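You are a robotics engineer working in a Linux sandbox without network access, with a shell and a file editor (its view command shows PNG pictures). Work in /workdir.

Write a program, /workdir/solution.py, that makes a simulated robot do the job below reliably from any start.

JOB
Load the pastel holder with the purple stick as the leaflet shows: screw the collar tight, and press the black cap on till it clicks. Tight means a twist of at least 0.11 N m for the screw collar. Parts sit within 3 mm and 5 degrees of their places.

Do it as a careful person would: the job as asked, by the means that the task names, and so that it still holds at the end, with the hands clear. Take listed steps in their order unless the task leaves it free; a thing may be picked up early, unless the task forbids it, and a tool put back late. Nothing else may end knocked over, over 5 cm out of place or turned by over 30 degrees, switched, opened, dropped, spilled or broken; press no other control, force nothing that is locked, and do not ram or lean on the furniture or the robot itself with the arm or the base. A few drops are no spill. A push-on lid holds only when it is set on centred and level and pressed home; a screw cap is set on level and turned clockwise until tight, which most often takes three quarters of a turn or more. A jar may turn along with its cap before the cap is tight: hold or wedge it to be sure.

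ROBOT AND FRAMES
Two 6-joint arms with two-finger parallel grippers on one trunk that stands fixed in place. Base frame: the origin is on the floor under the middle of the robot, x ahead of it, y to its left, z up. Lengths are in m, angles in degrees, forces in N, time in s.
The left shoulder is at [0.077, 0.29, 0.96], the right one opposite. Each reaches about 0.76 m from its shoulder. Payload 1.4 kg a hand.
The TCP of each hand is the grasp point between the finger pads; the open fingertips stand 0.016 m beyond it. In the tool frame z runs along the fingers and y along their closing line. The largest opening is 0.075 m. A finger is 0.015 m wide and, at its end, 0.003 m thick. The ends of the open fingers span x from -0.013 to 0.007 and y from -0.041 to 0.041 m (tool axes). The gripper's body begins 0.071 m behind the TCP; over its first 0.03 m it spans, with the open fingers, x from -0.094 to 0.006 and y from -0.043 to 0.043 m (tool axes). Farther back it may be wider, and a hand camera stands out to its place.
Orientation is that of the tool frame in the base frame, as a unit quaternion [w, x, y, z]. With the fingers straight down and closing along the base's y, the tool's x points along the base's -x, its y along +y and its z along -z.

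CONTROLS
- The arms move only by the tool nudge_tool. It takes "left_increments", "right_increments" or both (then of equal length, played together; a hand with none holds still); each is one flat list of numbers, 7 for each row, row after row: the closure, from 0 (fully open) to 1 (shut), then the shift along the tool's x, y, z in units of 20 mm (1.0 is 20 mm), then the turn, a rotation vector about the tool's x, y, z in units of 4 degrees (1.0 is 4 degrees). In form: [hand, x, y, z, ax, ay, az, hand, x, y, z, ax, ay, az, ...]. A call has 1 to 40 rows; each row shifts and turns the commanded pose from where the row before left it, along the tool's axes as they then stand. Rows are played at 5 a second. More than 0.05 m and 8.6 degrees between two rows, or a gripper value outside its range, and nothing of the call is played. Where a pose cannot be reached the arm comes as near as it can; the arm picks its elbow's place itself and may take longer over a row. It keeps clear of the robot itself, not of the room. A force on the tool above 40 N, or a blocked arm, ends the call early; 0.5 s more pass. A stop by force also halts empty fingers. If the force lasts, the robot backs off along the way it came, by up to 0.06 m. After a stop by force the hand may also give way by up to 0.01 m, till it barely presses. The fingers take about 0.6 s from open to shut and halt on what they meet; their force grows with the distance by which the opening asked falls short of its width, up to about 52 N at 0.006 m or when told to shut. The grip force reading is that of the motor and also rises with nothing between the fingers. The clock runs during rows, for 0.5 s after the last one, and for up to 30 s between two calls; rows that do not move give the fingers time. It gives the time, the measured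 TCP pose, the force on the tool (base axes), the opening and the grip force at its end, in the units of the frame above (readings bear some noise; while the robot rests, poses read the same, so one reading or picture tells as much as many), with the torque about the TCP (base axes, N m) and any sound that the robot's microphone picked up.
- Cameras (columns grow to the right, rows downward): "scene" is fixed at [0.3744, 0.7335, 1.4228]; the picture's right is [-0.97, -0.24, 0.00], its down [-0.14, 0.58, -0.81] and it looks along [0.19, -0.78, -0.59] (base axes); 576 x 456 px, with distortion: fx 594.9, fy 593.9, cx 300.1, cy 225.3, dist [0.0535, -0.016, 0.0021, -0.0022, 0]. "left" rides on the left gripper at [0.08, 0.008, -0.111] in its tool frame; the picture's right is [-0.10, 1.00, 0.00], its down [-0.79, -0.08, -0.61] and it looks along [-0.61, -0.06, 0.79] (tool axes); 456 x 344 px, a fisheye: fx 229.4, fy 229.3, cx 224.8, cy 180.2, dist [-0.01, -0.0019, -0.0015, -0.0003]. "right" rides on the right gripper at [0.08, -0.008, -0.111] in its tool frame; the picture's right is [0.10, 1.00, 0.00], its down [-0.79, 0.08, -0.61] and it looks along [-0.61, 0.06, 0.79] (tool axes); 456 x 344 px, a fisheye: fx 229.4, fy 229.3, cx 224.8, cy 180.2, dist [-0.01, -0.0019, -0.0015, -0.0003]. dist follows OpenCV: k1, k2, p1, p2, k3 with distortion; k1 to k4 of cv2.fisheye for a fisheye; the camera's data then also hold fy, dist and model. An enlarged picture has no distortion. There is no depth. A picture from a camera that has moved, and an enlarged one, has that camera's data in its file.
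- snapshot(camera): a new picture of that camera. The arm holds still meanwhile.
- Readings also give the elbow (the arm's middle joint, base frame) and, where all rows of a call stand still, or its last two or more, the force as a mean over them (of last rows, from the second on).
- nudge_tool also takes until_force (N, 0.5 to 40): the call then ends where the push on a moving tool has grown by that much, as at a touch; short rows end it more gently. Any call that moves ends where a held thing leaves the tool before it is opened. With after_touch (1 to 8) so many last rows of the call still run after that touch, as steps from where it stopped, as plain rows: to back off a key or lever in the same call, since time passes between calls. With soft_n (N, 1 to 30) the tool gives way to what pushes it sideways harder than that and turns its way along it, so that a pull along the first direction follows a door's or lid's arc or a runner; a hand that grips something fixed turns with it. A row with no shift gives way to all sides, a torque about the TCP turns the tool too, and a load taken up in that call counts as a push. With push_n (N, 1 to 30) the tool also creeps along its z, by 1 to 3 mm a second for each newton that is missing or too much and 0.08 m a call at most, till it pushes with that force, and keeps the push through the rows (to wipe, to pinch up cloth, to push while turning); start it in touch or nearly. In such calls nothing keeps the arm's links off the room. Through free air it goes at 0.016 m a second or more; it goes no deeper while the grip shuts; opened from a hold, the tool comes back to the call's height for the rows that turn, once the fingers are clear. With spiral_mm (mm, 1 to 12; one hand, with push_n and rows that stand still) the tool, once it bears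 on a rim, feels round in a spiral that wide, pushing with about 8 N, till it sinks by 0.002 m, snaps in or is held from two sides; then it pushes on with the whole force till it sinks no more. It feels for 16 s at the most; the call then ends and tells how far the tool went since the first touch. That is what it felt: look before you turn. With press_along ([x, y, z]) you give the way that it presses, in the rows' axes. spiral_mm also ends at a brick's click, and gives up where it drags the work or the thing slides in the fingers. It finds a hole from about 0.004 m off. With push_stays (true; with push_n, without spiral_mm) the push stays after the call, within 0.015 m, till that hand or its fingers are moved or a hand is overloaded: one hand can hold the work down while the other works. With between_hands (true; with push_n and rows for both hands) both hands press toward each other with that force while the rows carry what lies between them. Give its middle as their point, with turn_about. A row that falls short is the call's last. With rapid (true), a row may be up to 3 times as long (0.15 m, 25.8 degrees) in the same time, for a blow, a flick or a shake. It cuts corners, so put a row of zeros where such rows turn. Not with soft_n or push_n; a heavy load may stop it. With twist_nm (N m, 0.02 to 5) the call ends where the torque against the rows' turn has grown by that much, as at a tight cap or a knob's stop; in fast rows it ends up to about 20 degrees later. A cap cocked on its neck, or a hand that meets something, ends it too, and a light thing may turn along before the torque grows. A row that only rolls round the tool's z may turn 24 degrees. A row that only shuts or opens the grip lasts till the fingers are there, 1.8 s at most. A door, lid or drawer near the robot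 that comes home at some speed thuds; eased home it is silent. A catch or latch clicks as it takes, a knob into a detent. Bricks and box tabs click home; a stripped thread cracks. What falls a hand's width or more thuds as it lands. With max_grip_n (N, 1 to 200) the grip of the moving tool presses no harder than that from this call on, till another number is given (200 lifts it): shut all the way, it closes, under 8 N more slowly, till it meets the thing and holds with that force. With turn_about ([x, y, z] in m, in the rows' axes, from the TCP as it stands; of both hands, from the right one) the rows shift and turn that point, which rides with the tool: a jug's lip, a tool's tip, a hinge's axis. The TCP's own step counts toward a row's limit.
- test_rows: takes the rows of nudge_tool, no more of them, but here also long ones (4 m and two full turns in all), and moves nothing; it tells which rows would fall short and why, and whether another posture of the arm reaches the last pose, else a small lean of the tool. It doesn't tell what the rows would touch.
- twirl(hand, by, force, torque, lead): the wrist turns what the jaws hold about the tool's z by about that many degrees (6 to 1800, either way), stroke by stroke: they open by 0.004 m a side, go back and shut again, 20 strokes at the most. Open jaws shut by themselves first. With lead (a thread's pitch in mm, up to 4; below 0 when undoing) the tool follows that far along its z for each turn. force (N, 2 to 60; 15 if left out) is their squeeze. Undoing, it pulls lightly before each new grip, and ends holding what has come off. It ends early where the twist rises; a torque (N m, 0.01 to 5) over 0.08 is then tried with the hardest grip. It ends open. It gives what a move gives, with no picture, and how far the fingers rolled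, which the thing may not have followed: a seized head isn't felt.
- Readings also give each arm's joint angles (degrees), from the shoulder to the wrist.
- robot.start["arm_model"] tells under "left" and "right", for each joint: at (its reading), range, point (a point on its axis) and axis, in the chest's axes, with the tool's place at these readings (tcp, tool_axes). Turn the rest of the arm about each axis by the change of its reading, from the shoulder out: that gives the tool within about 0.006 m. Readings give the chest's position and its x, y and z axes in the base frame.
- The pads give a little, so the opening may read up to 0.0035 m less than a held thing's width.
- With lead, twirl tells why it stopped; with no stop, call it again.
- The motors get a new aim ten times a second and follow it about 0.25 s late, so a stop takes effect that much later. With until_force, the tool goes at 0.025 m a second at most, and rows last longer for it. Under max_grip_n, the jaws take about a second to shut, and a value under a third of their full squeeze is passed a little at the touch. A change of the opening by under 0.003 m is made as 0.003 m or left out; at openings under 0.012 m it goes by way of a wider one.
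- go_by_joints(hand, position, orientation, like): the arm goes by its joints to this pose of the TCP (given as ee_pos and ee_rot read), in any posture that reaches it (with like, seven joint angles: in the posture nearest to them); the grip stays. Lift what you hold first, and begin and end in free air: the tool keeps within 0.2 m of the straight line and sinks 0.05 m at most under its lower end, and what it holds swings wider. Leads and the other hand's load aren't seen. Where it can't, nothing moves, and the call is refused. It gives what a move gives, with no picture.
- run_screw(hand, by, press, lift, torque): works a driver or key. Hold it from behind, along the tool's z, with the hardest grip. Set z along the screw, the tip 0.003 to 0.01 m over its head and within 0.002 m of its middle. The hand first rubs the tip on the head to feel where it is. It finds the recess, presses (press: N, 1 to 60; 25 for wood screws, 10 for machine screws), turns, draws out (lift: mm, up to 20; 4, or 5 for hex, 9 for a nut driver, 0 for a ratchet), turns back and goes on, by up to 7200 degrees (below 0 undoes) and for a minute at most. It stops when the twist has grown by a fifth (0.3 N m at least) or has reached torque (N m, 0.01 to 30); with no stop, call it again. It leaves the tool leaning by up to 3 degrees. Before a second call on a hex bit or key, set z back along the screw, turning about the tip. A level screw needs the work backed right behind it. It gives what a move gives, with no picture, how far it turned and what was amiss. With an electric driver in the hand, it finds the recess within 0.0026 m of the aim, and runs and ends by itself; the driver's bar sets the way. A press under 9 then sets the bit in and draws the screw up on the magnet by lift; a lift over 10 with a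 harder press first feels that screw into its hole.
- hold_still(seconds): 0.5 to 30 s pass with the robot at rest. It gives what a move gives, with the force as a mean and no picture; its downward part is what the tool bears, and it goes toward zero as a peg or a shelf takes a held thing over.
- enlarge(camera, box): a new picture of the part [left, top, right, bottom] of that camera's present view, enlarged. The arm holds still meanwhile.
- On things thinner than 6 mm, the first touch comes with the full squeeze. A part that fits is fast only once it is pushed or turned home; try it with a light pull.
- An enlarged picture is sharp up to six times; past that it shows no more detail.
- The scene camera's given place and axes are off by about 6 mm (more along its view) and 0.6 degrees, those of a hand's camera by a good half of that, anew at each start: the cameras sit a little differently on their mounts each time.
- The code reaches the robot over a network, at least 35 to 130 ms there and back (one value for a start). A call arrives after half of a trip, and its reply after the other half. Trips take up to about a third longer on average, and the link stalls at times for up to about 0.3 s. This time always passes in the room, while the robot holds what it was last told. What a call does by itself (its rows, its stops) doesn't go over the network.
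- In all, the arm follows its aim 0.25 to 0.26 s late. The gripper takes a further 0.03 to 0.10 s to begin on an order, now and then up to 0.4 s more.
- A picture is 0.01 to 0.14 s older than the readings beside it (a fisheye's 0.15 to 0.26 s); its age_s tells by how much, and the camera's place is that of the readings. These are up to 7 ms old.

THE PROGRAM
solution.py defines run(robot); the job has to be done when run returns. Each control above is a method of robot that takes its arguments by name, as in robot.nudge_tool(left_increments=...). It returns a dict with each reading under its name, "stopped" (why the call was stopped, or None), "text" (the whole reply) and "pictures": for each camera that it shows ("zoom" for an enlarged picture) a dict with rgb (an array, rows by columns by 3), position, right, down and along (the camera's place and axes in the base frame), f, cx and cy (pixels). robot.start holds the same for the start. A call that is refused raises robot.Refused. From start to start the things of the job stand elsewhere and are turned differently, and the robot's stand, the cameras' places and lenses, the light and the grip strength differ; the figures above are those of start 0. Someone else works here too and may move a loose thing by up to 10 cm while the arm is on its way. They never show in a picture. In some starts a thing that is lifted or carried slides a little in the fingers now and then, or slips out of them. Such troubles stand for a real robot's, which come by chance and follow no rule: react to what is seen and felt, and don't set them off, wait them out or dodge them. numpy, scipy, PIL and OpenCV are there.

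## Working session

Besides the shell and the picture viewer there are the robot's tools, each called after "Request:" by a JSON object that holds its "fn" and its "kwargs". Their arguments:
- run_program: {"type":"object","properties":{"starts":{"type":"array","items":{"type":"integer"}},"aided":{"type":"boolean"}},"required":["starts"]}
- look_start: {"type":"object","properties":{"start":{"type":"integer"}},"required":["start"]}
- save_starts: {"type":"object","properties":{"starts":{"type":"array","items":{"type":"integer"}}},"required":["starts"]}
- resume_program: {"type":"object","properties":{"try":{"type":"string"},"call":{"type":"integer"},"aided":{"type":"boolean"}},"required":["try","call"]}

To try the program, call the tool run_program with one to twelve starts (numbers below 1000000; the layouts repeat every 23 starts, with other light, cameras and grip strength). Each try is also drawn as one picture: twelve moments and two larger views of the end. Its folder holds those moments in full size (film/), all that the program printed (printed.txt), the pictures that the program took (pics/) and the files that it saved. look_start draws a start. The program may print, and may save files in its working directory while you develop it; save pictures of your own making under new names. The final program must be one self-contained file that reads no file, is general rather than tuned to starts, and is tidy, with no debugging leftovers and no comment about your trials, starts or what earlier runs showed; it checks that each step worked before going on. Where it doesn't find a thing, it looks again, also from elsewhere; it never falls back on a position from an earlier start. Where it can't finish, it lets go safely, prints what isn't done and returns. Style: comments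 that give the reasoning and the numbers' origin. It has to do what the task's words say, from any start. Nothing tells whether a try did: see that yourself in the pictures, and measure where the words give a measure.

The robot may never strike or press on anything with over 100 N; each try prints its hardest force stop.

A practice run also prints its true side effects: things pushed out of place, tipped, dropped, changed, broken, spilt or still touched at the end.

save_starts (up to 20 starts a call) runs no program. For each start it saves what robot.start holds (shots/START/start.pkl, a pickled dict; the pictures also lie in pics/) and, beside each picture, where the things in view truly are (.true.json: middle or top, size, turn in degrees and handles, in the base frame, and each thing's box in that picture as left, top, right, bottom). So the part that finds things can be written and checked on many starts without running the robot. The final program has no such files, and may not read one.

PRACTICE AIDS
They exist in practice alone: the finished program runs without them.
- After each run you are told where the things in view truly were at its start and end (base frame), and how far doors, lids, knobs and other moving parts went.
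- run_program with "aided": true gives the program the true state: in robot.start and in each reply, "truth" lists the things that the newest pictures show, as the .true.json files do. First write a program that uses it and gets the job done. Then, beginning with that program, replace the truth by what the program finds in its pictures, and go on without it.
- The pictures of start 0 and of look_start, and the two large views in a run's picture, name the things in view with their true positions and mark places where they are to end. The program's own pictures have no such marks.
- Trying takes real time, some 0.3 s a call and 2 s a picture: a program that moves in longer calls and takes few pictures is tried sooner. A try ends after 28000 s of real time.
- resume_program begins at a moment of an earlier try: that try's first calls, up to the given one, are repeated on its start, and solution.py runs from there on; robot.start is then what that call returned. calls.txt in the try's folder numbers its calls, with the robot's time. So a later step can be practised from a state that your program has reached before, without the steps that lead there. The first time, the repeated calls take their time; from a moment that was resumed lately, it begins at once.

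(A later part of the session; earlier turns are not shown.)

View /workdir/dev/out/m0.png

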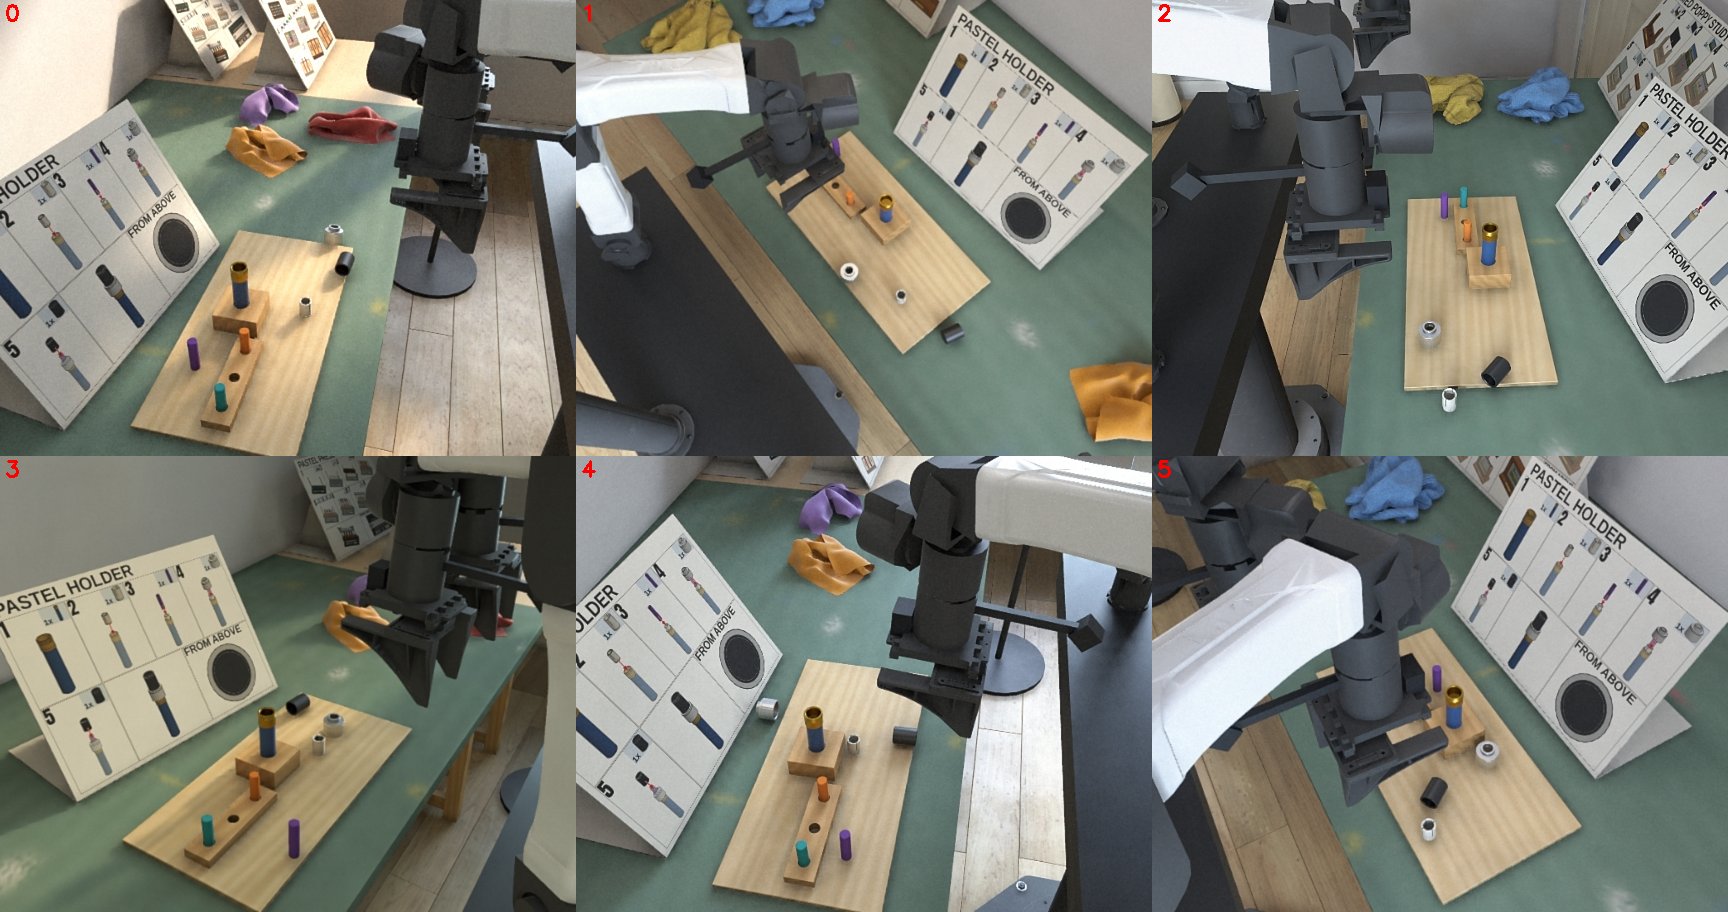

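View /workdir/dev/out/m1.png

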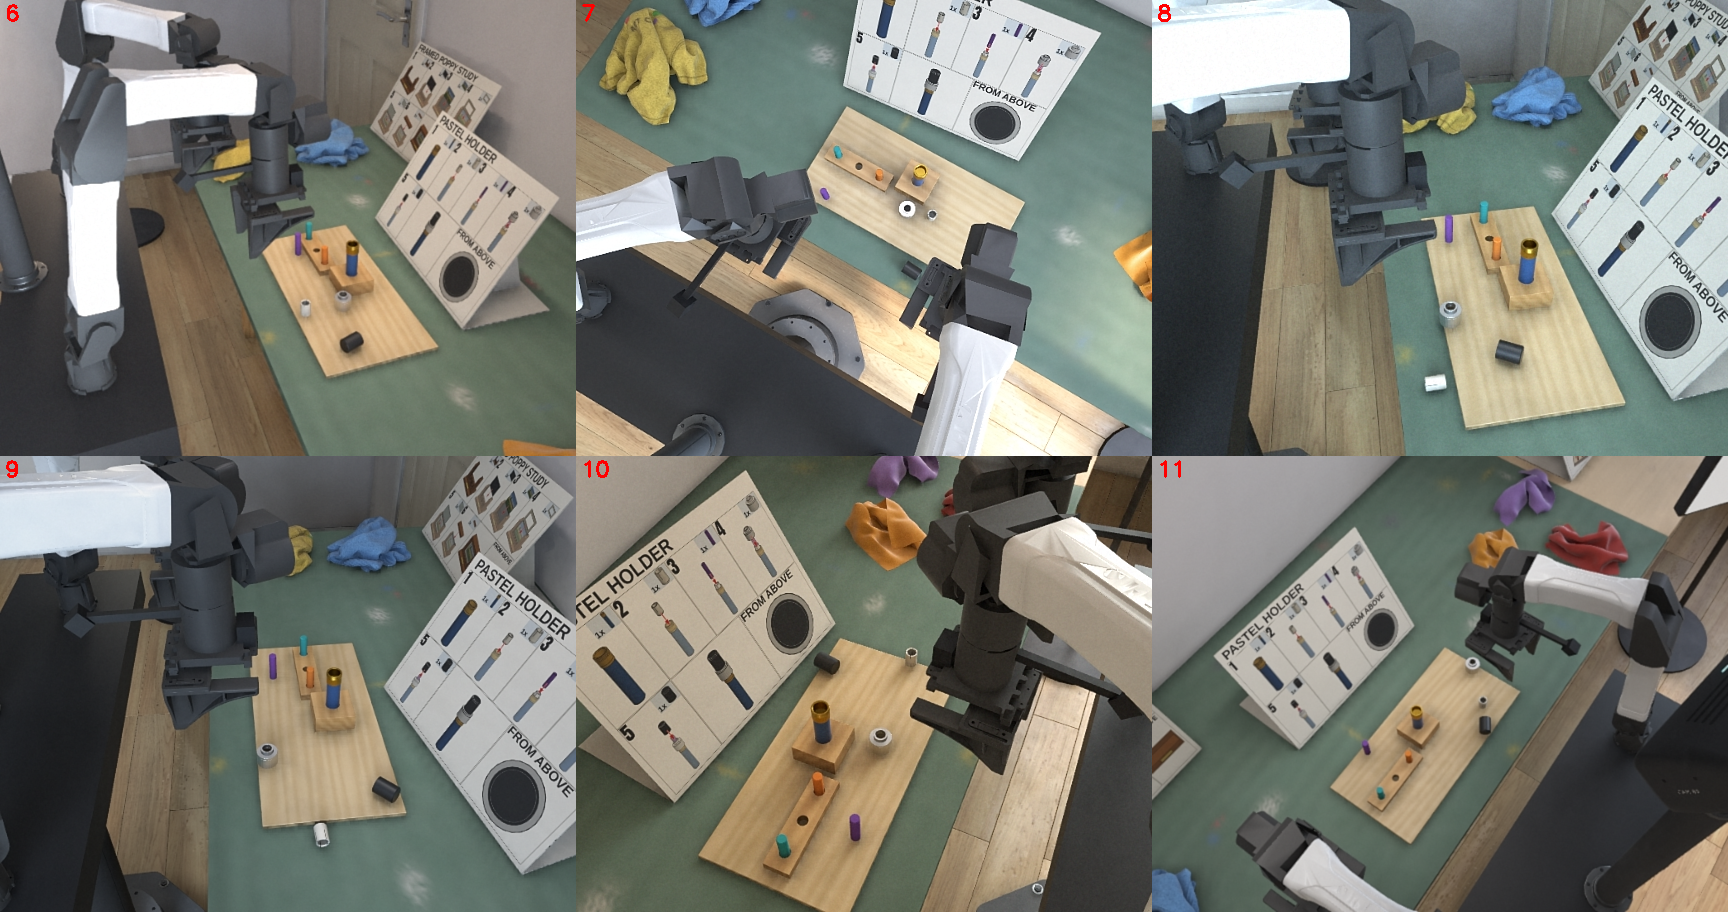

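```bash
cd /workdir; cat > solution.py <<'E'
import numpy as np, pickle
from PIL import Image
def run(robot):
    print([k for k in dir(robot) if not k.startswith('_')])
    boxes=[[320,0,576,270],[340,30,440,130],[390,60,490,160],[430,90,530,190],[480,110,576,206],[320,80,410,170],[360,120,450,210],[400,170,500,270]]
    for b in boxes:
        r=robot.enlarge(camera='scene',box=b)
        print(r['text'], {k:(v if k!='rgb' else v.shape) for k,v in r['pictures']['zoom'].items()})
    for t in robot.start['truth'] if isinstance(robot.start['truth'],list) else []:
        print(t)
    for b in [[280,175,340,235],[250,245,300,295],[300,272,350,322],[350,308,400,358]]:
        r=robot.enlarge(camera='scene',box=b)
    r=robot.enlarge(camera='left',box=[100,100,300,250])
    print(r['text'], {k:(v if k!='rgb' else v.shape) for k,v in r['pictures']['zoom'].items()})
    print(r.keys())
E
```

```text
(no output)
```

Request:
{"fn": "run_program", "kwargs": {"starts": [1], "aided": true}}

```text
start 1: the program ran to its end; ended at 1 s after 13 calls; force stops 0; side effects: none; picture: runs/004_start1/film.png
truly, at the start (base frame, m): collet middle [0.39, -0.039, 0.762], turned 70.0 degrees; purple pastel stick middle [0.488, 0.288, 0.775], turned 94.0 degrees; screw collar middle [0.344, 0.058, 0.763], turned 62.0 degrees; holder cap middle [0.42, -0.149, 0.754], turned -132.0 degrees; orange pastel stick middle [0.437, 0.175, 0.775], turned -90.0 degrees; holder barrel middle [0.467, 0.1, 0.8], turned -90.0 degrees; teal pastel stick middle [0.437, 0.275, 0.775], turned -90.0 degrees; loading board middle [0.437, 0.1, 0.76], turned -90.0 degrees; red duster middle [0.419, -0.603, 0.754], its own corners [[0.502, -0.542, 0.741], [0.498, -0.656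, 0.741], [0.428, -0.717, 0.741], [0.298, -0.573, 0.741]], 42% lying open; orange duster middle [0.599, -0.439, 0.755], its own corners [[0.618, -0.413, 0.741], [0.629, -0.497, 0.741], [0.558, -0.39, 0.741], [0.543, -0.328, 0.741]], 35% lying open
truly, at the end (base frame, m): collet middle [0.39, -0.039, 0.762], turned 70.0 degrees; purple pastel stick middle [0.488, 0.288, 0.775], turned 94.0 degrees; screw collar middle [0.344, 0.058, 0.763], turned 62.0 degrees; holder cap middle [0.42, -0.149, 0.754], turned -132.0 degrees; orange pastel stick middle [0.437, 0.175, 0.775], turned -90.0 degrees; holder barrel middle [0.467, 0.1, 0.8], turned -90.0 degrees; teal pastel stick middle [0.437, 0.275, 0.775], turned -90.0 degrees; loading board middle [0.437, 0.1, 0.76], turned -90.0 degrees; red duster middle [0.419, -0.603, 0.754], its own corners [[0.502, -0.542, 0.741], [0.498, -0.656, 0.741], [0.428, -0.717, 0.741], [0.298, -0.573, 0.741]], 42% lying open; orange duster middle [0.599, -0.439, 0.755], its own corners [[0.618, -0.413, 0.741], [0.629, -0.497, 0.741], [0.558, -0.39, 0.741], [0.543, -0.328, 0.741]], 35% lying open
: (454, 576, 3)}
4.54 times; it has an f, cx and cy of its own {'position': array([ 0.1627, -0.2494,  1.7674]), 'right': array([ 0.7839, -0.6209,  0.    ]), 'down': array([-0.5701, -0.7197, -0.3962]), 'along': array([ 0.246 ,  0.3106, -0.9182]), 'f': 2545.9, 'cx': -390.9, 'cy': 251.5, 'age_s': 0.046, 'rgb': (454, 576, 3)}
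{'name': 'collet', 'centre': [0.39, -0.039, 0.762], 'size': [0.02, 0.02, 0.028], 'yaw': 70.0, 'tilt': 0, 'foot_top_z': [0.748, 0.776]}
{'name': 'purple pastel stick', 'centre': [0.488, 0.288, 0.775], 'size': [0.014, 0.014, 0.055], 'yaw': 94.0, 'tilt': 0, 'foot_top_z': [0.748, 0.803]}
{'name': 'screw collar', 'centre': [0.344, 0.058, 0.763], 'size': [0.034, 0.034, 0.031], 'yaw': 62.0, 'tilt': 0, 'foot_top_z': [0.748, 0.779]}
{'name': 'holder cap', 'centre': [0.42, -0.149, 0.754], 'size': [0.028, 0.028, 0.036], 'yaw': -132.0, 'tilt': 90, 'foot_top_z': [0.74, 0.768]}
{'name': 'orange pastel stick', 'centre': [0.437, 0.175, 0.775], 'size': [0.014, 0.014, 0.055], 'yaw': -90.0, 'tilt': 0, 'foot_top_z': [0.748, 0.803]}
{'name': 'holder barrel', 'centre': [0.467, 0.1, 0.8], 'size': [0.026, 0.026, 0.105], 'yaw': -90.0, 'tilt': 0, 'foot_top_z': [0.748, 0.853]}
{'name': 'teal pastel stick', 'centre': [0.437, 0.275, 0.775], 'size': [0.014, 0.014, 0.055], 'yaw': -90.0, 'tilt': 0, 'foot_top_z': [0.748, 0.803]}
{'name': 'loading board', 'centre': [0.437, 0.1, 0.76], 'size': [0.44, 0.22, 0.04], 'yaw': -90.0, 'tilt': 0, 'foot_top_z': [0.74, 0.78]}
{'name': 'red duster', 'centre': [0.419, -0.603, 0.754], 'corners': [[0.298, -0.573, 0.741], [0.358, -0.694, 0.741], [0.498, -0.656, 0.741], [0.512, -0.55, 0.748]], 'top_z': 0.783, 'own_corners': [[0.502, -0.542, 0.741], [0.498, -0.656, 0.741], [0.428, -0.717, 0.741], [0.298, -0.573, 0.741]], 'lies_open': 0.42}
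{'name': 'orange duster', 'centre': [0.599, -0.439, 0.755], 'corners': [[0.485, -0.433, 0.752], [0.63, -0.522, 0.762], [0.681, -0.423, 0.749], [0.543, -0.328, 0.741]], 'top_z': 0.788, 'own_corners': [[0.618, -0.413, 0.741], [0.629, -0.497, 0.741], [0.558, -0.39, 0.741], [0.543, -0.328, 0.741]], 'lies_open': 0.35}
2.00 times; it has an f, cx and cy of its own {'position': array([0.2107, 0.1717, 1.1149]), 'right': array([0.1091, 0.994 , 0.0053]), 'down': array([ 0.7836, -0.0892,  0.6149]), 'along': array([ 0.6117, -0.0629, -0.7886]), 'f': 458.0, 'cx': 292.7, 'cy': 241.0, 'age_s': 0.19, 'rgb': (456, 456, 3)}
dict_keys(['stopped', 'text', '2.00 times; it has an f, cx and cy of its own', 'truth', 'pictures'])
```

```bash
cd /workdir; ls runs/004_start1 runs/004_start1/pics; head -c 600 runs/004_start1/printed.txt; cat runs/004_start1/calls.txt; cat > dev/mont.py <<'E'
import sys,numpy as np,cv2
def mont(files,out,cols=3,w=576,h=456,label=True):
    ims=[]
    for f in files:
        im=cv2.imread(f) if isinstance(f,str) else f
        s=min(w/im.shape[1],h/im.shape[0])
        im=cv2.resize(im,None,fx=s,fy=s,interpolation=cv2.INTER_AREA if s<1 else cv2.INTER_CUBIC)
        c=np.zeros((h,w,3),np.uint8); c[:min(h,im.shape[0]),:min(w,im.shape[1])]=im[:h,:w]
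        if label and isinstance(f,str): cv2.putText(c,f.split('/')[-1][:-4],(5,15),0,0.5,(0,0,255),1)
        ims.append(c)
    while len(ims)%cols: ims.append(ims[0]*0)
    cv2.imwrite(out,np.vstack([np.hstack(ims[i:i+cols]) for i in range(0,len(ims),cols)]))
if __name__=='__main__':
    mont(sys.argv[4:],'/workdir/dev/out/m.png',int(sys.argv[1]),int(sys.argv[2]),int(sys.argv[3]))
E
python3 dev/mont.py 4 456 456 $(ls runs/004_start1/pics/*zoom.png | head -12)
```

```text
runs/004_start1:
calls.txt
film
film.png
pics
printed.txt
solution.py

runs/004_start1/pics:
000_left.json
000_left.png
000_right.json
000_right.png
000_scene.json
000_scene.png
001_zoom.json
001_zoom.png
002_zoom.json
002_zoom.png
003_zoom.json
003_zoom.png
004_zoom.json
004_zoom.png
005_zoom.json
005_zoom.png
006_zoom.json
006_zoom.png
007_zoom.json
007_zoom.png
008_zoom.json
008_zoom.png
009_zoom.json
009_zoom.png
010_zoom.json
010_zoom.png
011_zoom.json
011_zoom.png
012_zoom.json
012_zoom.png
013_zoom.json
013_zoom.png
['Refused', 'start']
1.69 times; it has an f, cx and cy of its own {'position': array([ 0.1627, -0.2494,  1.7674]), 'right': array([ 0.7839, -0.6209,  0.    ]), 'down': array([-0.5701, -0.7197, -0.3962]), 'along': array([ 0.246 ,  0.3106, -0.9182]), 'f': 946.2, 'cx': 74.3, 'cy': 378.8, 'age_s': 0.085, 'rgb': (454, 576, 3)}
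4.56 times; it has an f, cx and cy of its own {'position': array([ 0.1627, -0.2494,  1.7674]), 'right': array([ 0.7839, -0.6209,  0.    ]), 'down': array([-0.5701, -0.7197, -0.3962]), 'along': array([ 0.246 ,  0.3106, -0.9182]), 'f': 2556.5, 'cx': -121.3, 'cy': 888.8, 'age_s1 0.1 s enlarge
2 0.1 s enlarge
3 0.2 s enlarge
4 0.2 s enlarge
5 0.3 s enlarge
6 0.3 s enlarge
7 0.4 s enlarge
8 0.4 s enlarge
9 0.5 s enlarge
10 0.5 s enlarge
11 0.6 s enlarge
12 0.6 s enlarge
13 0.7 s enlarge
```

View /workdir/dev/out/m.png

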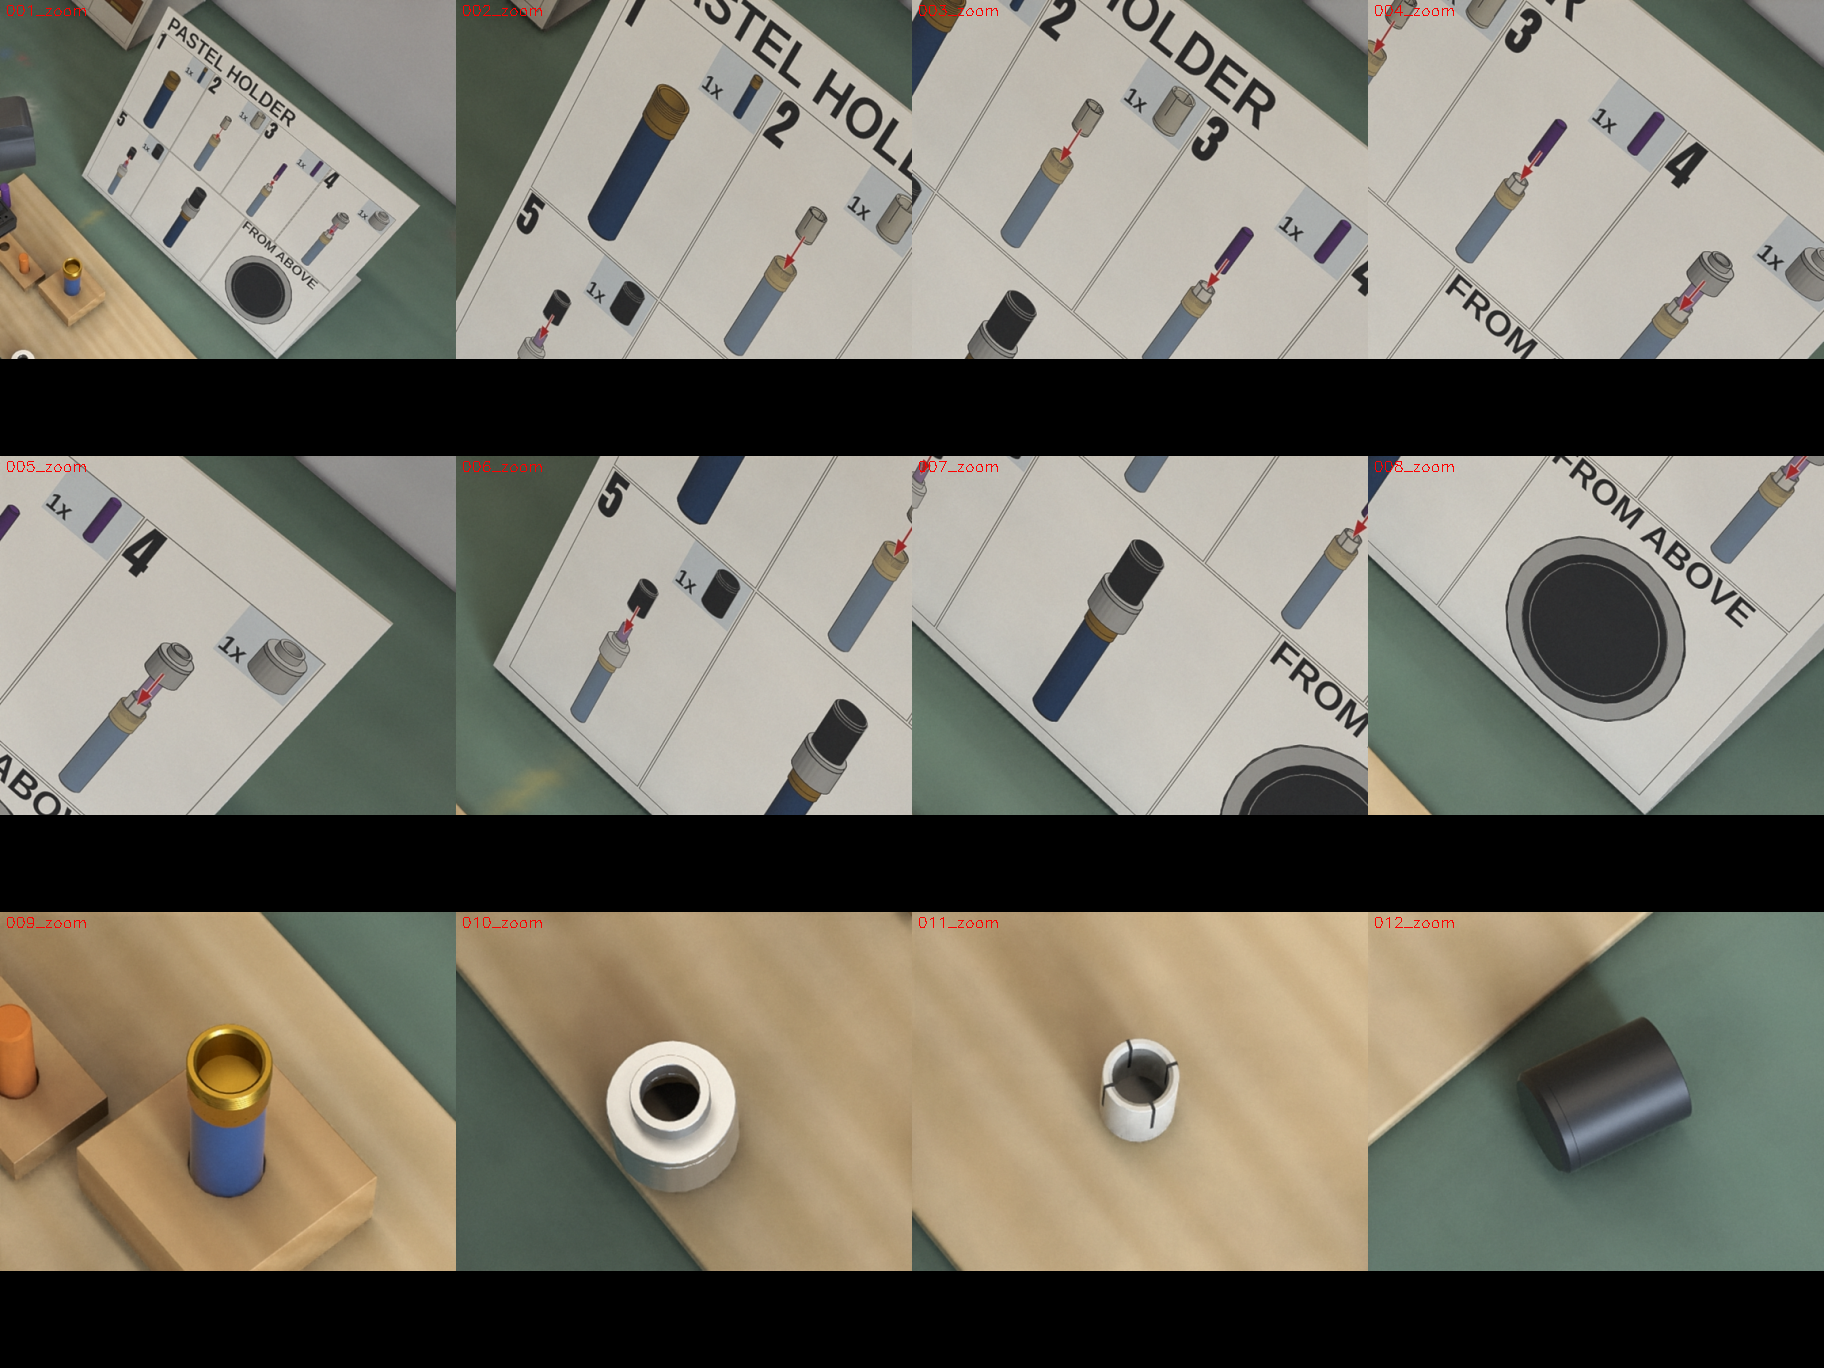

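```bash
cd /workdir; cat > solution.py <<'E'
import numpy as np, pickle, time, os, sys
def show(r):
    print(r['text']); print('  keys',[k for k in r.keys()], list(r.get('pictures',{}).keys()), 'stopped',r['stopped']); print()
def brief(r,h='left'):
    print(r['t'],r[h+'_ee_pos'],r[h+'_ee_rot'],r[h+'_contact_force'],r[h+'_ft_torque'],r.get(h+'_joint angles'),r[h+'_opening'],r[h+'_grasp_force'],list(r.get('pictures',{}).keys()),r['stopped'])
def run(robot):
    print(os.getcwd(), os.listdir('.'), sys.version)
    brief(robot.start)
    r=robot.nudge_tool(left_increments=[0,0,0,0,0,0,0]); show(r)
    for i in range(3):
        r=robot.nudge_tool(left_increments=[0,0,0,0,0,0,0]); brief(r)
    r=robot.nudge_tool(left_increments=[0,-1,0,0,0,0,0]*5); brief(r)
    r=robot.hold_still(seconds=1); show(r)
    for i in range(2):
        r=robot.nudge_tool(left_increments=[0,0,0,0,0,0,0]); brief(r)
    for i in range(6):
        r=robot.nudge_tool(left_increments=[0,0,0.05,0,0,0,0]); brief(r)
    for i in range(6):
        r=robot.nudge_tool(left_increments=[0,0,-0.05,0,0,0,0]); brief(r)
    for i in range(6):
        r=robot.nudge_tool(left_increments=[0,0,0,0.05,0,0,0]); brief(r)
    for i in range(6):
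        r=robot.nudge_tool(left_increments=[0,0,0,-0.05,0,0,0]); brief(r)
    r=robot.test_rows(left_increments=[0,-10,0,5,0,0,0]); show(r)
    r=robot.test_rows(left_increments=[0,-1,0,1,0,0,0]); show(r)
    r=robot.go_by_joints(hand='left',position=[0.45,0.15,0.92],orientation=[0,0,1,0]); show(r)
    r=robot.snapshot(camera='left'); show(r)
    r=robot.nudge_tool(left_increments=[1,0,0,0,0,0,0]); brief(r)
    r=robot.nudge_tool(left_increments=[0.5,0,0,0,0,0,0]); brief(r)
    r=robot.twirl(hand='left',by=90,force=10,torque=0.2,lead=2); show(r)
E
```

```text
(no output)
```

Request:
{"fn": "run_program", "kwargs": {"starts": [1]}}

```text
start 1: the program ran to its end; ended at 33 s after 39 calls; force stops 0; side effects: none; picture: runs/005_start1/film.png
truly, at the start (base frame, m): collet middle [0.39, -0.039, 0.762], turned 70.0 degrees; purple pastel stick middle [0.488, 0.288, 0.775], turned 94.0 degrees; screw collar middle [0.344, 0.058, 0.763], turned 62.0 degrees; holder cap middle [0.42, -0.149, 0.754], turned -132.0 degrees; orange pastel stick middle [0.437, 0.175, 0.775], turned -90.0 degrees; holder barrel middle [0.467, 0.1, 0.8], turned -90.0 degrees; teal pastel stick middle [0.437, 0.275, 0.775], turned -90.0 degrees; loading board middle [0.437, 0.1, 0.76], turned -90.0 degrees; red duster middle [0.419, -0.603, 0.754], its own corners [[0.502, -0.542, 0.741], [0.498, -0.656, 0.741], [0.428, -0.717, 0.741], [0.298, -0.573, 0.741]], 42% lying open; orange duster middle [0.599, -0.439, 0.755], its own corners [[0.618, -0.413, 0.741], [0.629, -0.497, 0.741], [0.558, -0.39, 0.741], [0.543, -0.328, 0.741]], 35% lying open
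truly, at the end (base frame, m): collet middle [0.39, -0.039, 0.762], turned 70.0 degrees; purple pastel stick middle [0.488, 0.288, 0.775], turned 94.0 degrees; screw collar middle [0.344, 0.058, 0.763], turned 62.0 degrees; holder cap middle [0.42, -0.149, 0.754], turned -132.0 degrees; holder barrel middle [0.467, 0.1, 0.8], turned -90.0 degrees; orange pastel stick middle [0.437, 0.175, 0.775], turned -90.0 degrees; loading board middle [0.437, 0.1, 0.76], turned -90.0 degrees; teal pastel stick middle [0.437, 0.275, 0.775], turned -90.0 degrees; holder leaflet middle [0.723, 0.053, 0.873], turned -87.0 degrees; red duster middle [0.419, -0.603, 0.754], its own corners [[0.502, -0.542, 0.741], [0.498, -0.656, 0.741], [0.428, -0.717, 0.741], [0.298, -0.573, 0.741]], 42% lying open; orange duster middle [0.599, -0.439, 0.755], its own corners [[0.618, -0.413, 0.741], [0.629, -0.497, 0.741], [0.558, -0.39, 0.741], [0.543, -0.328, 0.741]], 35% lying open
: [0.2799, -0.4347, 1.003]
right_ee_rot: [-0.003, 0.004, 1.0, 0.001]
right_contact_force: [0.0, 1.0, 0.5]
right_ft_torque: [0.01, 0.04, -0.01]
right_opening: 0.075
right_grasp_force: 0.0
right_joint angles: [-27.0, 5.8, 0.0, 93.3, 81.3, 90.1, -26.6]
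right_elbow: [0.1022, -0.321, 1.2231]
chest position: [-0.0002, -0.0001, 0.96]
chest axes: [[1.0, 0.0, 0.0], [0.0, 1.0, 0.0], [0.0, 0.0, 1.0]]
  keys ['stopped', 'text', 't', 'left_ee_pos', 'left_ee_rot', 'left_contact_force', 'left_ft_torque', 'left_opening', 'left_grasp_force', 'left_joint angles', 'left_elbow', 'right_ee_pos', 'right_ee_rot', 'right_contact_force', 'right_ft_torque', 'right_opening', 'right_grasp_force', 'right_joint angles', 'right_elbow', 'chest position', 'chest axes', 'pictures'] [] stopped None

taken
  keys ['stopped', 'text', 'taken', 'pictures'] ['left'] stopped None

27.9 [0.4473, 0.1505, 0.9198] [-0.003, -0.002, 1.0, 0.004] [-4.1, 1.4, -2.1] [-0.01, -0.02, 0.01] [19.2, 44.9, 0.0, 55.8, 79.7, 90.4, 19.4] 0.0 39.2 [] None
28.8 [0.4477, 0.1502, 0.9198] [-0.002, -0.002, 1.0, 0.004] [-1.3, 0.0, -1.5] [0.01, 0.0, -0.02] [19.3, 45.0, 0.0, 55.8, 79.6, 90.4, 19.4] 0.038 0.0 [] None
t: 33.0
left_ee_pos: [0.4478, 0.15, 0.9199]
left_ee_rot: [-0.002, -0.002, 1.0, 0.004]
left_contact_force: [-0.7, 0.3, 0.6]
left_mean force: [-0.47, -0.06, -0.14]
left_ft_torque: [0.02, 0.0, 0.01]
left_opening: 0.0
left_grasp_force: 12.4
left_joint angles: [19.3, 45.0, 0.0, 55.8, 79.6, 90.3, 19.4]
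left_elbow: [0.2551, 0.232, 1.147]
right_ee_pos: [0.2799, -0.4347, 1.003]
right_ee_rot: [-0.003, 0.004, 1.0, 0.001]
right_contact_force: [-0.3, 0.1, 0.0]
right_mean force: [-0.06, 0.3, -0.05]
right_ft_torque: [0.01, 0.0, -0.02]
right_opening: 0.075
right_grasp_force: 0.1
right_joint angles: [-27.0, 5.8, 0.0, 93.3, 81.3, 90.1, -26.6]
right_elbow: [0.1022, -0.321, 1.2231]
chest position: [-0.0002, -0.0001, 0.96]
chest axes: [[1.0, 0.0, 0.0], [0.0, 1.0, 0.0], [0.0, 0.0, 1.0]]
fingers rolled: 0.0
strokes: 0
stopped: the jaws are shut, and hold nothing
  keys ['stopped', 'text', 't', 'left_ee_pos', 'left_ee_rot', 'left_contact_force', 'left_mean force', 'left_ft_torque', 'left_opening', 'left_grasp_force', 'left_joint angles', 'left_elbow', 'right_ee_pos', 'right_ee_rot', 'right_contact_force', 'right_mean force', 'right_ft_torque', 'right_opening', 'right_grasp_force', 'right_joint angles', 'right_elbow', 'chest position', 'chest axes', 'fingers rolled', 'strokes', 'pictures'] [] stopped the jaws are shut, and hold nothing
```

```bash
cd /workdir; d=$(ls -d runs/* | tail -1); cat $d/printed.txt; ls $d/pics | wc -l
```

```text
/workdir/runs/005_start1 ['.link', 'solution.py', 'printed.txt', 'pics'] 3.13.15 (main, Aug  5 2026, 12:25:43) [GCC 15.3.0]
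0.0 [0.292, 0.1629, 1.0056] [0.002, 0.005, 1.0, 0.002] [-0.3, 0.9, 0.1] [0.0, 0.01, 0.0] [26.7, 8.1, 0.0, 90.1, 81.7, 90.3, 26.1] 0.075 0.1 ['scene', 'right', 'left'] None
t: 0.8
left_ee_pos: [0.2921, 0.1627, 1.0056]
left_ee_rot: [0.002, 0.005, 1.0, 0.002]
left_contact_force: [1.2, -0.7, 0.2]
left_mean force: [-0.19, 0.52, -0.2]
left_ft_torque: [0.02, -0.02, -0.03]
left_opening: 0.075
left_grasp_force: 0.0
left_joint angles: [26.7, 8.0, 0.0, 90.1, 81.7, 90.3, 26.1]
left_elbow: [0.1108, 0.2738, 1.2209]
right_ee_pos: [0.2797, -0.4348, 1.003]
right_ee_rot: [-0.003, 0.004, 1.0, 0.001]
right_contact_force: [0.7, -1.1, -0.1]
right_mean force: [-0.02, 0.32, -0.12]
right_ft_torque: [0.04, 0.01, 0.03]
right_opening: 0.075
right_grasp_force: 0.0
right_joint angles: [-27.1, 5.8, 0.0, 93.3, 81.3, 90.1, -26.6]
right_elbow: [0.1022, -0.321, 1.2231]
left joints allow a turn about the tool's z of: [150.0, -90.0]
chest position: [-0.0002, -0.0001, 0.96]
chest axes: [[1.0, 0.0, 0.0], [0.0, 1.0, 0.0], [0.0, 0.0, 1.0]]
  keys ['stopped', 'text', 't', 'left_ee_pos', 'left_ee_rot', 'left_contact_force', 'left_mean force', 'left_ft_torque', 'left_opening', 'left_grasp_force', 'left_joint angles', 'left_elbow', 'right_ee_pos', 'right_ee_rot', 'right_contact_force', 'right_mean force', 'right_ft_torque', 'right_opening', 'right_grasp_force', 'right_joint angles', 'right_elbow', "left joints allow a turn about the tool's z of", 'chest position', 'chest axes', 'pictures'] [] stopped None

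1.5 [0.2921, 0.1627, 1.0056] [0.002, 0.005, 1.0, 0.002] [0.7, 0.3, -0.3] [0.03, 0.0, -0.05] [26.7, 8.0, 0.0, 90.1, 81.7, 90.3, 26.1] 0.075 0.0 [] None
2.3 [0.2921, 0.1627, 1.0056] [0.002, 0.005, 1.0, 0.002] [0.7, 0.1, -0.6] [-0.01, -0.02, 0.01] [26.7, 8.0, 0.0, 90.1, 81.7, 90.3, 26.1] 0.075 0.0 [] None
3.0 [0.2921, 0.1627, 1.0056] [0.002, 0.005, 1.0, 0.002] [0.8, 0.5, -0.5] [-0.05, -0.02, 0.02] [26.7, 8.0, 0.0, 90.1, 81.7, 90.3, 26.1] 0.075 0.0 [] None
4.6 [0.382, 0.1598, 1.0062] [0.011, 0.002, 1.0, 0.0] [-4.4, 1.2, -1.4] [-0.03, -0.03, 0.01] [21.1, 27.2, 0.0, 64.6, 87.1, 90.4, 20.9] 0.075 0.0 [] None
t: 6.1
left_ee_pos: [0.3812, 0.1604, 1.007]
left_ee_rot: [0.009, 0.002, 1.0, 0.001]
left_contact_force: [-3.0, 1.1, -2.3]
left_mean force: [-4.19, 1.17, -1.99]
left_ft_torque: [0.0, -0.04, 0.06]
left_opening: 0.075
left_grasp_force: 0.0
left_joint angles: [21.1, 27.2, 0.0, 64.3, 87.5, 90.4, 20.8]
left_elbow: [0.1911, 0.249, 1.1951]
right_ee_pos: [0.2798, -0.4347, 1.003]
right_ee_rot: [-0.003, 0.004, 1.0, 0.001]
right_contact_force: [-0.2, 0.0, 0.8]
right_mean force: [-0.06, -0.06, -0.02]
right_ft_torque: [0.01, 0.03, 0.0]
right_opening: 0.075
right_grasp_force: 0.1
right_joint angles: [-27.0, 5.8, 0.0, 93.3, 81.3, 90.1, -26.6]
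right_elbow: [0.1022, -0.321, 1.2231]
chest position: [-0.0002, -0.0001, 0.96]
chest axes: [[1.0, 0.0, 0.0], [0.0, 1.0, 0.0], [0.0, 0.0, 1.0]]
  keys ['stopped', 'text', 't', 'left_ee_pos', 'left_ee_rot', 'left_contact_force', 'left_mean force', 'left_ft_torque', 'left_opening', 'left_grasp_force', 'left_joint angles', 'left_elbow', 'right_ee_pos', 'right_ee_rot', 'right_contact_force', 'right_mean force', 'right_ft_torque', 'right_opening', 'right_grasp_force', 'right_joint angles', 'right_elbow', 'chest position', 'chest axes', 'pictures'] [] stopped None

6.9 [0.3812, 0.1604, 1.007] [0.009, 0.002, 1.0, 0.001] [-4.1, 1.0, -1.8] [-0.04, -0.03, 0.03] [21.1, 27.2, 0.0, 64.3, 87.5, 90.4, 20.8] 0.075 0.1 [] None
7.6 [0.3813, 0.1604, 1.007] [0.009, 0.002, 1.0, 0.001] [-4.3, 1.7, -1.9] [0.0, -0.05, 0.01] [21.1, 27.2, 0.0, 64.3, 87.5, 90.4, 20.8] 0.075 0.0 [] None
8.4 [0.3814, 0.1612, 1.0071] [0.008, 0.004, 1.0, 0.001] [-4.1, 1.1, -2.7] [0.0, 0.0, 0.06] [21.0, 27.2, 0.0, 64.3, 87.6, 90.4, 20.6] 0.075 0.0 [] None
9.1 [0.3818, 0.1622, 1.0071] [0.008, 0.004, 1.0, 0.001] [-4.0, 2.0, -2.3] [-0.03, -0.02, 0.03] [20.9, 27.3, 0.0, 64.3, 87.6, 90.4, 20.5] 0.075 0.0 [] None
9.9 [0.3824, 0.1633, 1.0072] [0.009, 0.003, 1.0, 0.001] [-3.3, 0.6, -1.2] [0.0, -0.05, 0.06] [20.7, 27.3, 0.0, 64.3, 87.6, 90.4, 20.3] 0.075 0.0 [] None
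10.6 [0.383, 0.1646, 1.0072] [0.009, 0.003, 1.0, 0.001] [-2.2, -0.1, -1.3] [-0.01, -0.05, 0.02] [20.5, 27.3, 0.0, 64.3, 87.6, 90.4, 20.2] 0.075 0.0 [] None
11.4 [0.3831, 0.1648, 1.0072] [0.009, 0.003, 1.0, 0.001] [-2.0, -0.2, -1.0] [-0.02, -0.01, 0.08] [20.5, 27.3, 0.0, 64.2, 87.6, 90.4, 20.1] 0.075 0.1 [] None
12.1 [0.3831, 0.1652, 1.0076] [0.009, 0.003, 1.0, 0.001] [-0.7, 0.0, 0.9] [-0.01, -0.04, 0.06] [20.4, 27.3, 0.0, 64.2, 87.6, 90.4, 20.0] 0.075 0.0 [] None
12.9 [0.3832, 0.1655, 1.0075] [0.009, 0.003, 1.0, 0.001] [-1.3, 0.4, -0.7] [-0.01, -0.02, 0.02] [20.3, 27.3, 0.0, 64.2, 87.6, 90.4, 20.0] 0.075 0.1 [] None
13.6 [0.3831, 0.1653, 1.0075] [0.009, 0.004, 1.0, 0.001] [-1.0, 0.4, -0.6] [0.0, -0.01, 0.01] [20.4, 27.3, 0.0, 64.2, 87.6, 90.4, 20.0] 0.075 0.1 [] None
14.4 [0.383, 0.1651, 1.0075] [0.009, 0.004, 1.0, 0.001] [-3.0, 0.7, -1.4] [0.01, -0.03, 0.03] [20.4, 27.3, 0.0, 64.2, 87.6, 90.4, 20.0] 0.075 0.0 [] None
15.1 [0.3829, 0.1643, 1.0072] [0.009, 0.004, 1.0, 0.001] [-1.4, 0.2, -1.3] [-0.02, -0.01, 0.02] [20.5, 27.3, 0.0, 64.2, 87.6, 90.4, 20.0] 0.075 0.1 [] None
15.9 [0.3826, 0.1639, 1.0072] [0.009, 0.004, 1.0, 0.001] [-2.7, 0.7, -2.4] [0.01, -0.05, -0.01] [20.6, 27.3, 0.0, 64.2, 87.6, 90.4, 20.0] 0.075 0.1 [] None
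16.6 [0.3824, 0.1635, 1.0074] [0.009, 0.005, 1.0, 0.001] [-4.2, 1.8, -2.4] [0.01, -0.01, 0.02] [20.7, 27.3, 0.0, 64.2, 87.6, 90.4, 20.1] 0.075 0.0 [] None
17.4 [0.3827, 0.1635, 1.0074] [0.009, 0.005, 1.0, 0.0] [-3.4, 1.0, -1.2] [-0.02, 0.01, -0.02] [20.6, 27.3, 0.0, 64.2, 87.6, 90.4, 20.1] 0.075 0.0 [] None
18.1 [0.3829, 0.1635, 1.0073] [0.01, 0.005, 1.0, 0.0] [-1.7, 1.7, -0.5] [0.02, 0.01, -0.02] [20.6, 27.3, 0.0, 64.2, 87.5, 90.4, 20.1] 0.075 0.1 [] None
18.9 [0.3832, 0.1633, 1.0071] [0.01, 0.005, 1.0, 0.0] [-2.4, 0.1, 0.1] [0.03, 0.03, -0.03] [20.6, 27.3, 0.0, 64.2, 87.5, 90.4, 20.1] 0.075 0.0 [] None
19.6 [0.3833, 0.1632, 1.007] [0.01, 0.005, 1.0, 0.0] [-0.3, 0.5, 0.6] [0.03, 0.0, 0.01] [20.6, 27.3, 0.0, 64.2, 87.5, 90.4, 20.1] 0.075 0.0 [] None
20.4 [0.3833, 0.1632, 1.0067] [0.01, 0.005, 1.0, 0.0] [0.9, 0.0, 1.2] [-0.03, 0.01, 0.0] [20.6, 27.3, 0.0, 64.2, 87.4, 90.4, 20.1] 0.075 0.1 [] None
21.1 [0.3833, 0.1634, 1.0055] [0.009, 0.005, 1.0, 0.001] [0.1, -0.2, 2.1] [0.03, 0.01, -0.02] [20.7, 27.3, 0.0, 64.5, 87.2, 90.4, 20.1] 0.075 0.0 [] None
21.9 [0.3833, 0.1634, 1.0054] [0.009, 0.005, 1.0, 0.001] [-0.8, 0.6, 0.6] [0.0, 0.0, -0.02] [20.7, 27.3, 0.0, 64.6, 87.2, 90.4, 20.1] 0.075 0.1 [] None
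22.6 [0.3831, 0.1635, 1.0055] [0.009, 0.005, 1.0, 0.001] [-1.4, 1.5, -0.7] [-0.01, -0.01, -0.01] [20.7, 27.3, 0.0, 64.6, 87.2, 90.4, 20.1] 0.075 0.1 [] None
23.4 [0.383, 0.1635, 1.0055] [0.008, 0.005, 1.0, 0.001] [-2.0, 1.0, -0.8] [0.01, 0.01, -0.03] [20.7, 27.3, 0.0, 64.5, 87.3, 90.4, 20.1] 0.075 0.1 [] None
24.1 [0.3828, 0.1635, 1.0055] [0.008, 0.005, 1.0, 0.001] [-3.8, 1.2, -1.1] [-0.01, -0.02, -0.03] [20.7, 27.3, 0.0, 64.5, 87.3, 90.4, 20.1] 0.075 0.2 [] None
24.9 [0.3828, 0.1635, 1.0056] [0.008, 0.005, 1.0, 0.001] [-2.5, 0.7, -1.5] [-0.01, -0.02, -0.02] [20.7, 27.3, 0.0, 64.5, 87.3, 90.4, 20.1] 0.075 0.0 [] None
25.6 [0.3821, 0.1634, 1.0057] [0.007, 0.005, 1.0, 0.001] [-3.1, 1.4, -2.1] [0.0, -0.04, 0.01] [20.7, 27.3, 0.0, 64.5, 87.5, 90.4, 20.1] 0.075 0.1 [] None
left hand would fall short: row 1 (row 1: joint 4 at its end (1 is at the shoulder); short by 0.18 m and 0.0 degrees; no clear posture reaches the last pose from here; it does with the tool turned by [0.0, -30.0, 0.0] degrees about the base axes)
  keys ['stopped', 'text', 'left hand would fall short', 'pictures'] [] stopped None

every row is in reach
  keys ['stopped', 'text', 'every row is in reach', 'pictures'] [] stopped None

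t: 26.7
left_ee_pos: [0.4406, 0.1527, 0.9147]
left_ee_rot: [-0.018, -0.003, 1.0, 0.01]
left_contact_force: [-4.2, 1.6, -2.3]
left_ft_torque: [-0.01, 0.02, 0.05]
left_opening: 0.075
left_grasp_force: 0.0
left_joint angles: [19.3, 45.0, 0.0, 57.4, 80.0, 90.4, 19.6]
left_elbow: [0.2551, 0.232, 1.147]
right_ee_pos: [0.2799, -0.4347, 1.003]
right_ee_rot: [-0.003, 0.004, 1.0, 0.001]
right_contact_force: [0.0, 1.0, 0.5]
right_ft_torque: [0.01, 0.04, -0.01]
right_opening: 0.075
right_grasp_force: 0.0
right_joint angles: [-27.0, 5.8, 0.0, 93.3, 81.3, 90.1, -26.6]
right_elbow: [0.1022, -0.321, 1.2231]
chest position: [-0.0002, -0.0001, 0.96]
chest axes: [[1.0, 0.0, 0.0], [0.0, 1.0, 0.0], [0.0, 0.0, 1.0]]
  keys ['stopped', 'text', 't', 'left_ee_pos', 'left_ee_rot', 'left_contact_force', 'left_ft_torque', 'left_opening', 'left_grasp_force', 'left_joint angles', 'left_elbow', 'right_ee_pos', 'right_ee_rot', 'right_contact_force', 'right_ft_torque', 'right_opening', 'right_grasp_force', 'right_joint angles', 'right_elbow', 'chest position', 'chest axes', 'pictures'] [] stopped None

taken
  keys ['stopped', 'text', 'taken', 'pictures'] ['left'] stopped None

27.9 [0.4473, 0.1505, 0.9198] [-0.003, -0.002, 1.0, 0.004] [-4.1, 1.4, -2.1] [-0.01, -0.02, 0.01] [19.2, 44.9, 0.0, 55.8, 79.7, 90.4, 19.4] 0.0 39.2 [] None
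28.8 [0.4477, 0.1502, 0.9198] [-0.002, -0.002, 1.0, 0.004] [-1.3, 0.0, -1.5] [0.01, 0.0, -0.02] [19.3, 45.0, 0.0, 55.8, 79.6, 90.4, 19.4] 0.038 0.0 [] None
t: 33.0
left_ee_pos: [0.4478, 0.15, 0.9199]
left_ee_rot: [-0.002, -0.002, 1.0, 0.004]
left_contact_force: [-0.7, 0.3, 0.6]
left_mean force: [-0.47, -0.06, -0.14]
left_ft_torque: [0.02, 0.0, 0.01]
left_opening: 0.0
left_grasp_force: 12.4
left_joint angles: [19.3, 45.0, 0.0, 55.8, 79.6, 90.3, 19.4]
left_elbow: [0.2551, 0.232, 1.147]
right_ee_pos: [0.2799, -0.4347, 1.003]
right_ee_rot: [-0.003, 0.004, 1.0, 0.001]
right_contact_force: [-0.3, 0.1, 0.0]
right_mean force: [-0.06, 0.3, -0.05]
right_ft_torque: [0.01, 0.0, -0.02]
right_opening: 0.075
right_grasp_force: 0.1
right_joint angles: [-27.0, 5.8, 0.0, 93.3, 81.3, 90.1, -26.6]
right_elbow: [0.1022, -0.321, 1.2231]
chest position: [-0.0002, -0.0001, 0.96]
chest axes: [[1.0, 0.0, 0.0], [0.0, 1.0, 0.0], [0.0, 0.0, 1.0]]
fingers rolled: 0.0
strokes: 0
stopped: the jaws are shut, and hold nothing
  keys ['stopped', 'text', 't', 'left_ee_pos', 'left_ee_rot', 'left_contact_force', 'left_mean force', 'left_ft_torque', 'left_opening', 'left_grasp_force', 'left_joint angles', 'left_elbow', 'right_ee_pos', 'right_ee_rot', 'right_contact_force', 'right_mean force', 'right_ft_torque', 'right_opening', 'right_grasp_force', 'right_joint angles', 'right_elbow', 'chest position', 'chest axes', 'fingers rolled', 'strokes', 'pictures'] [] stopped the jaws are shut, and hold nothing

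8
```

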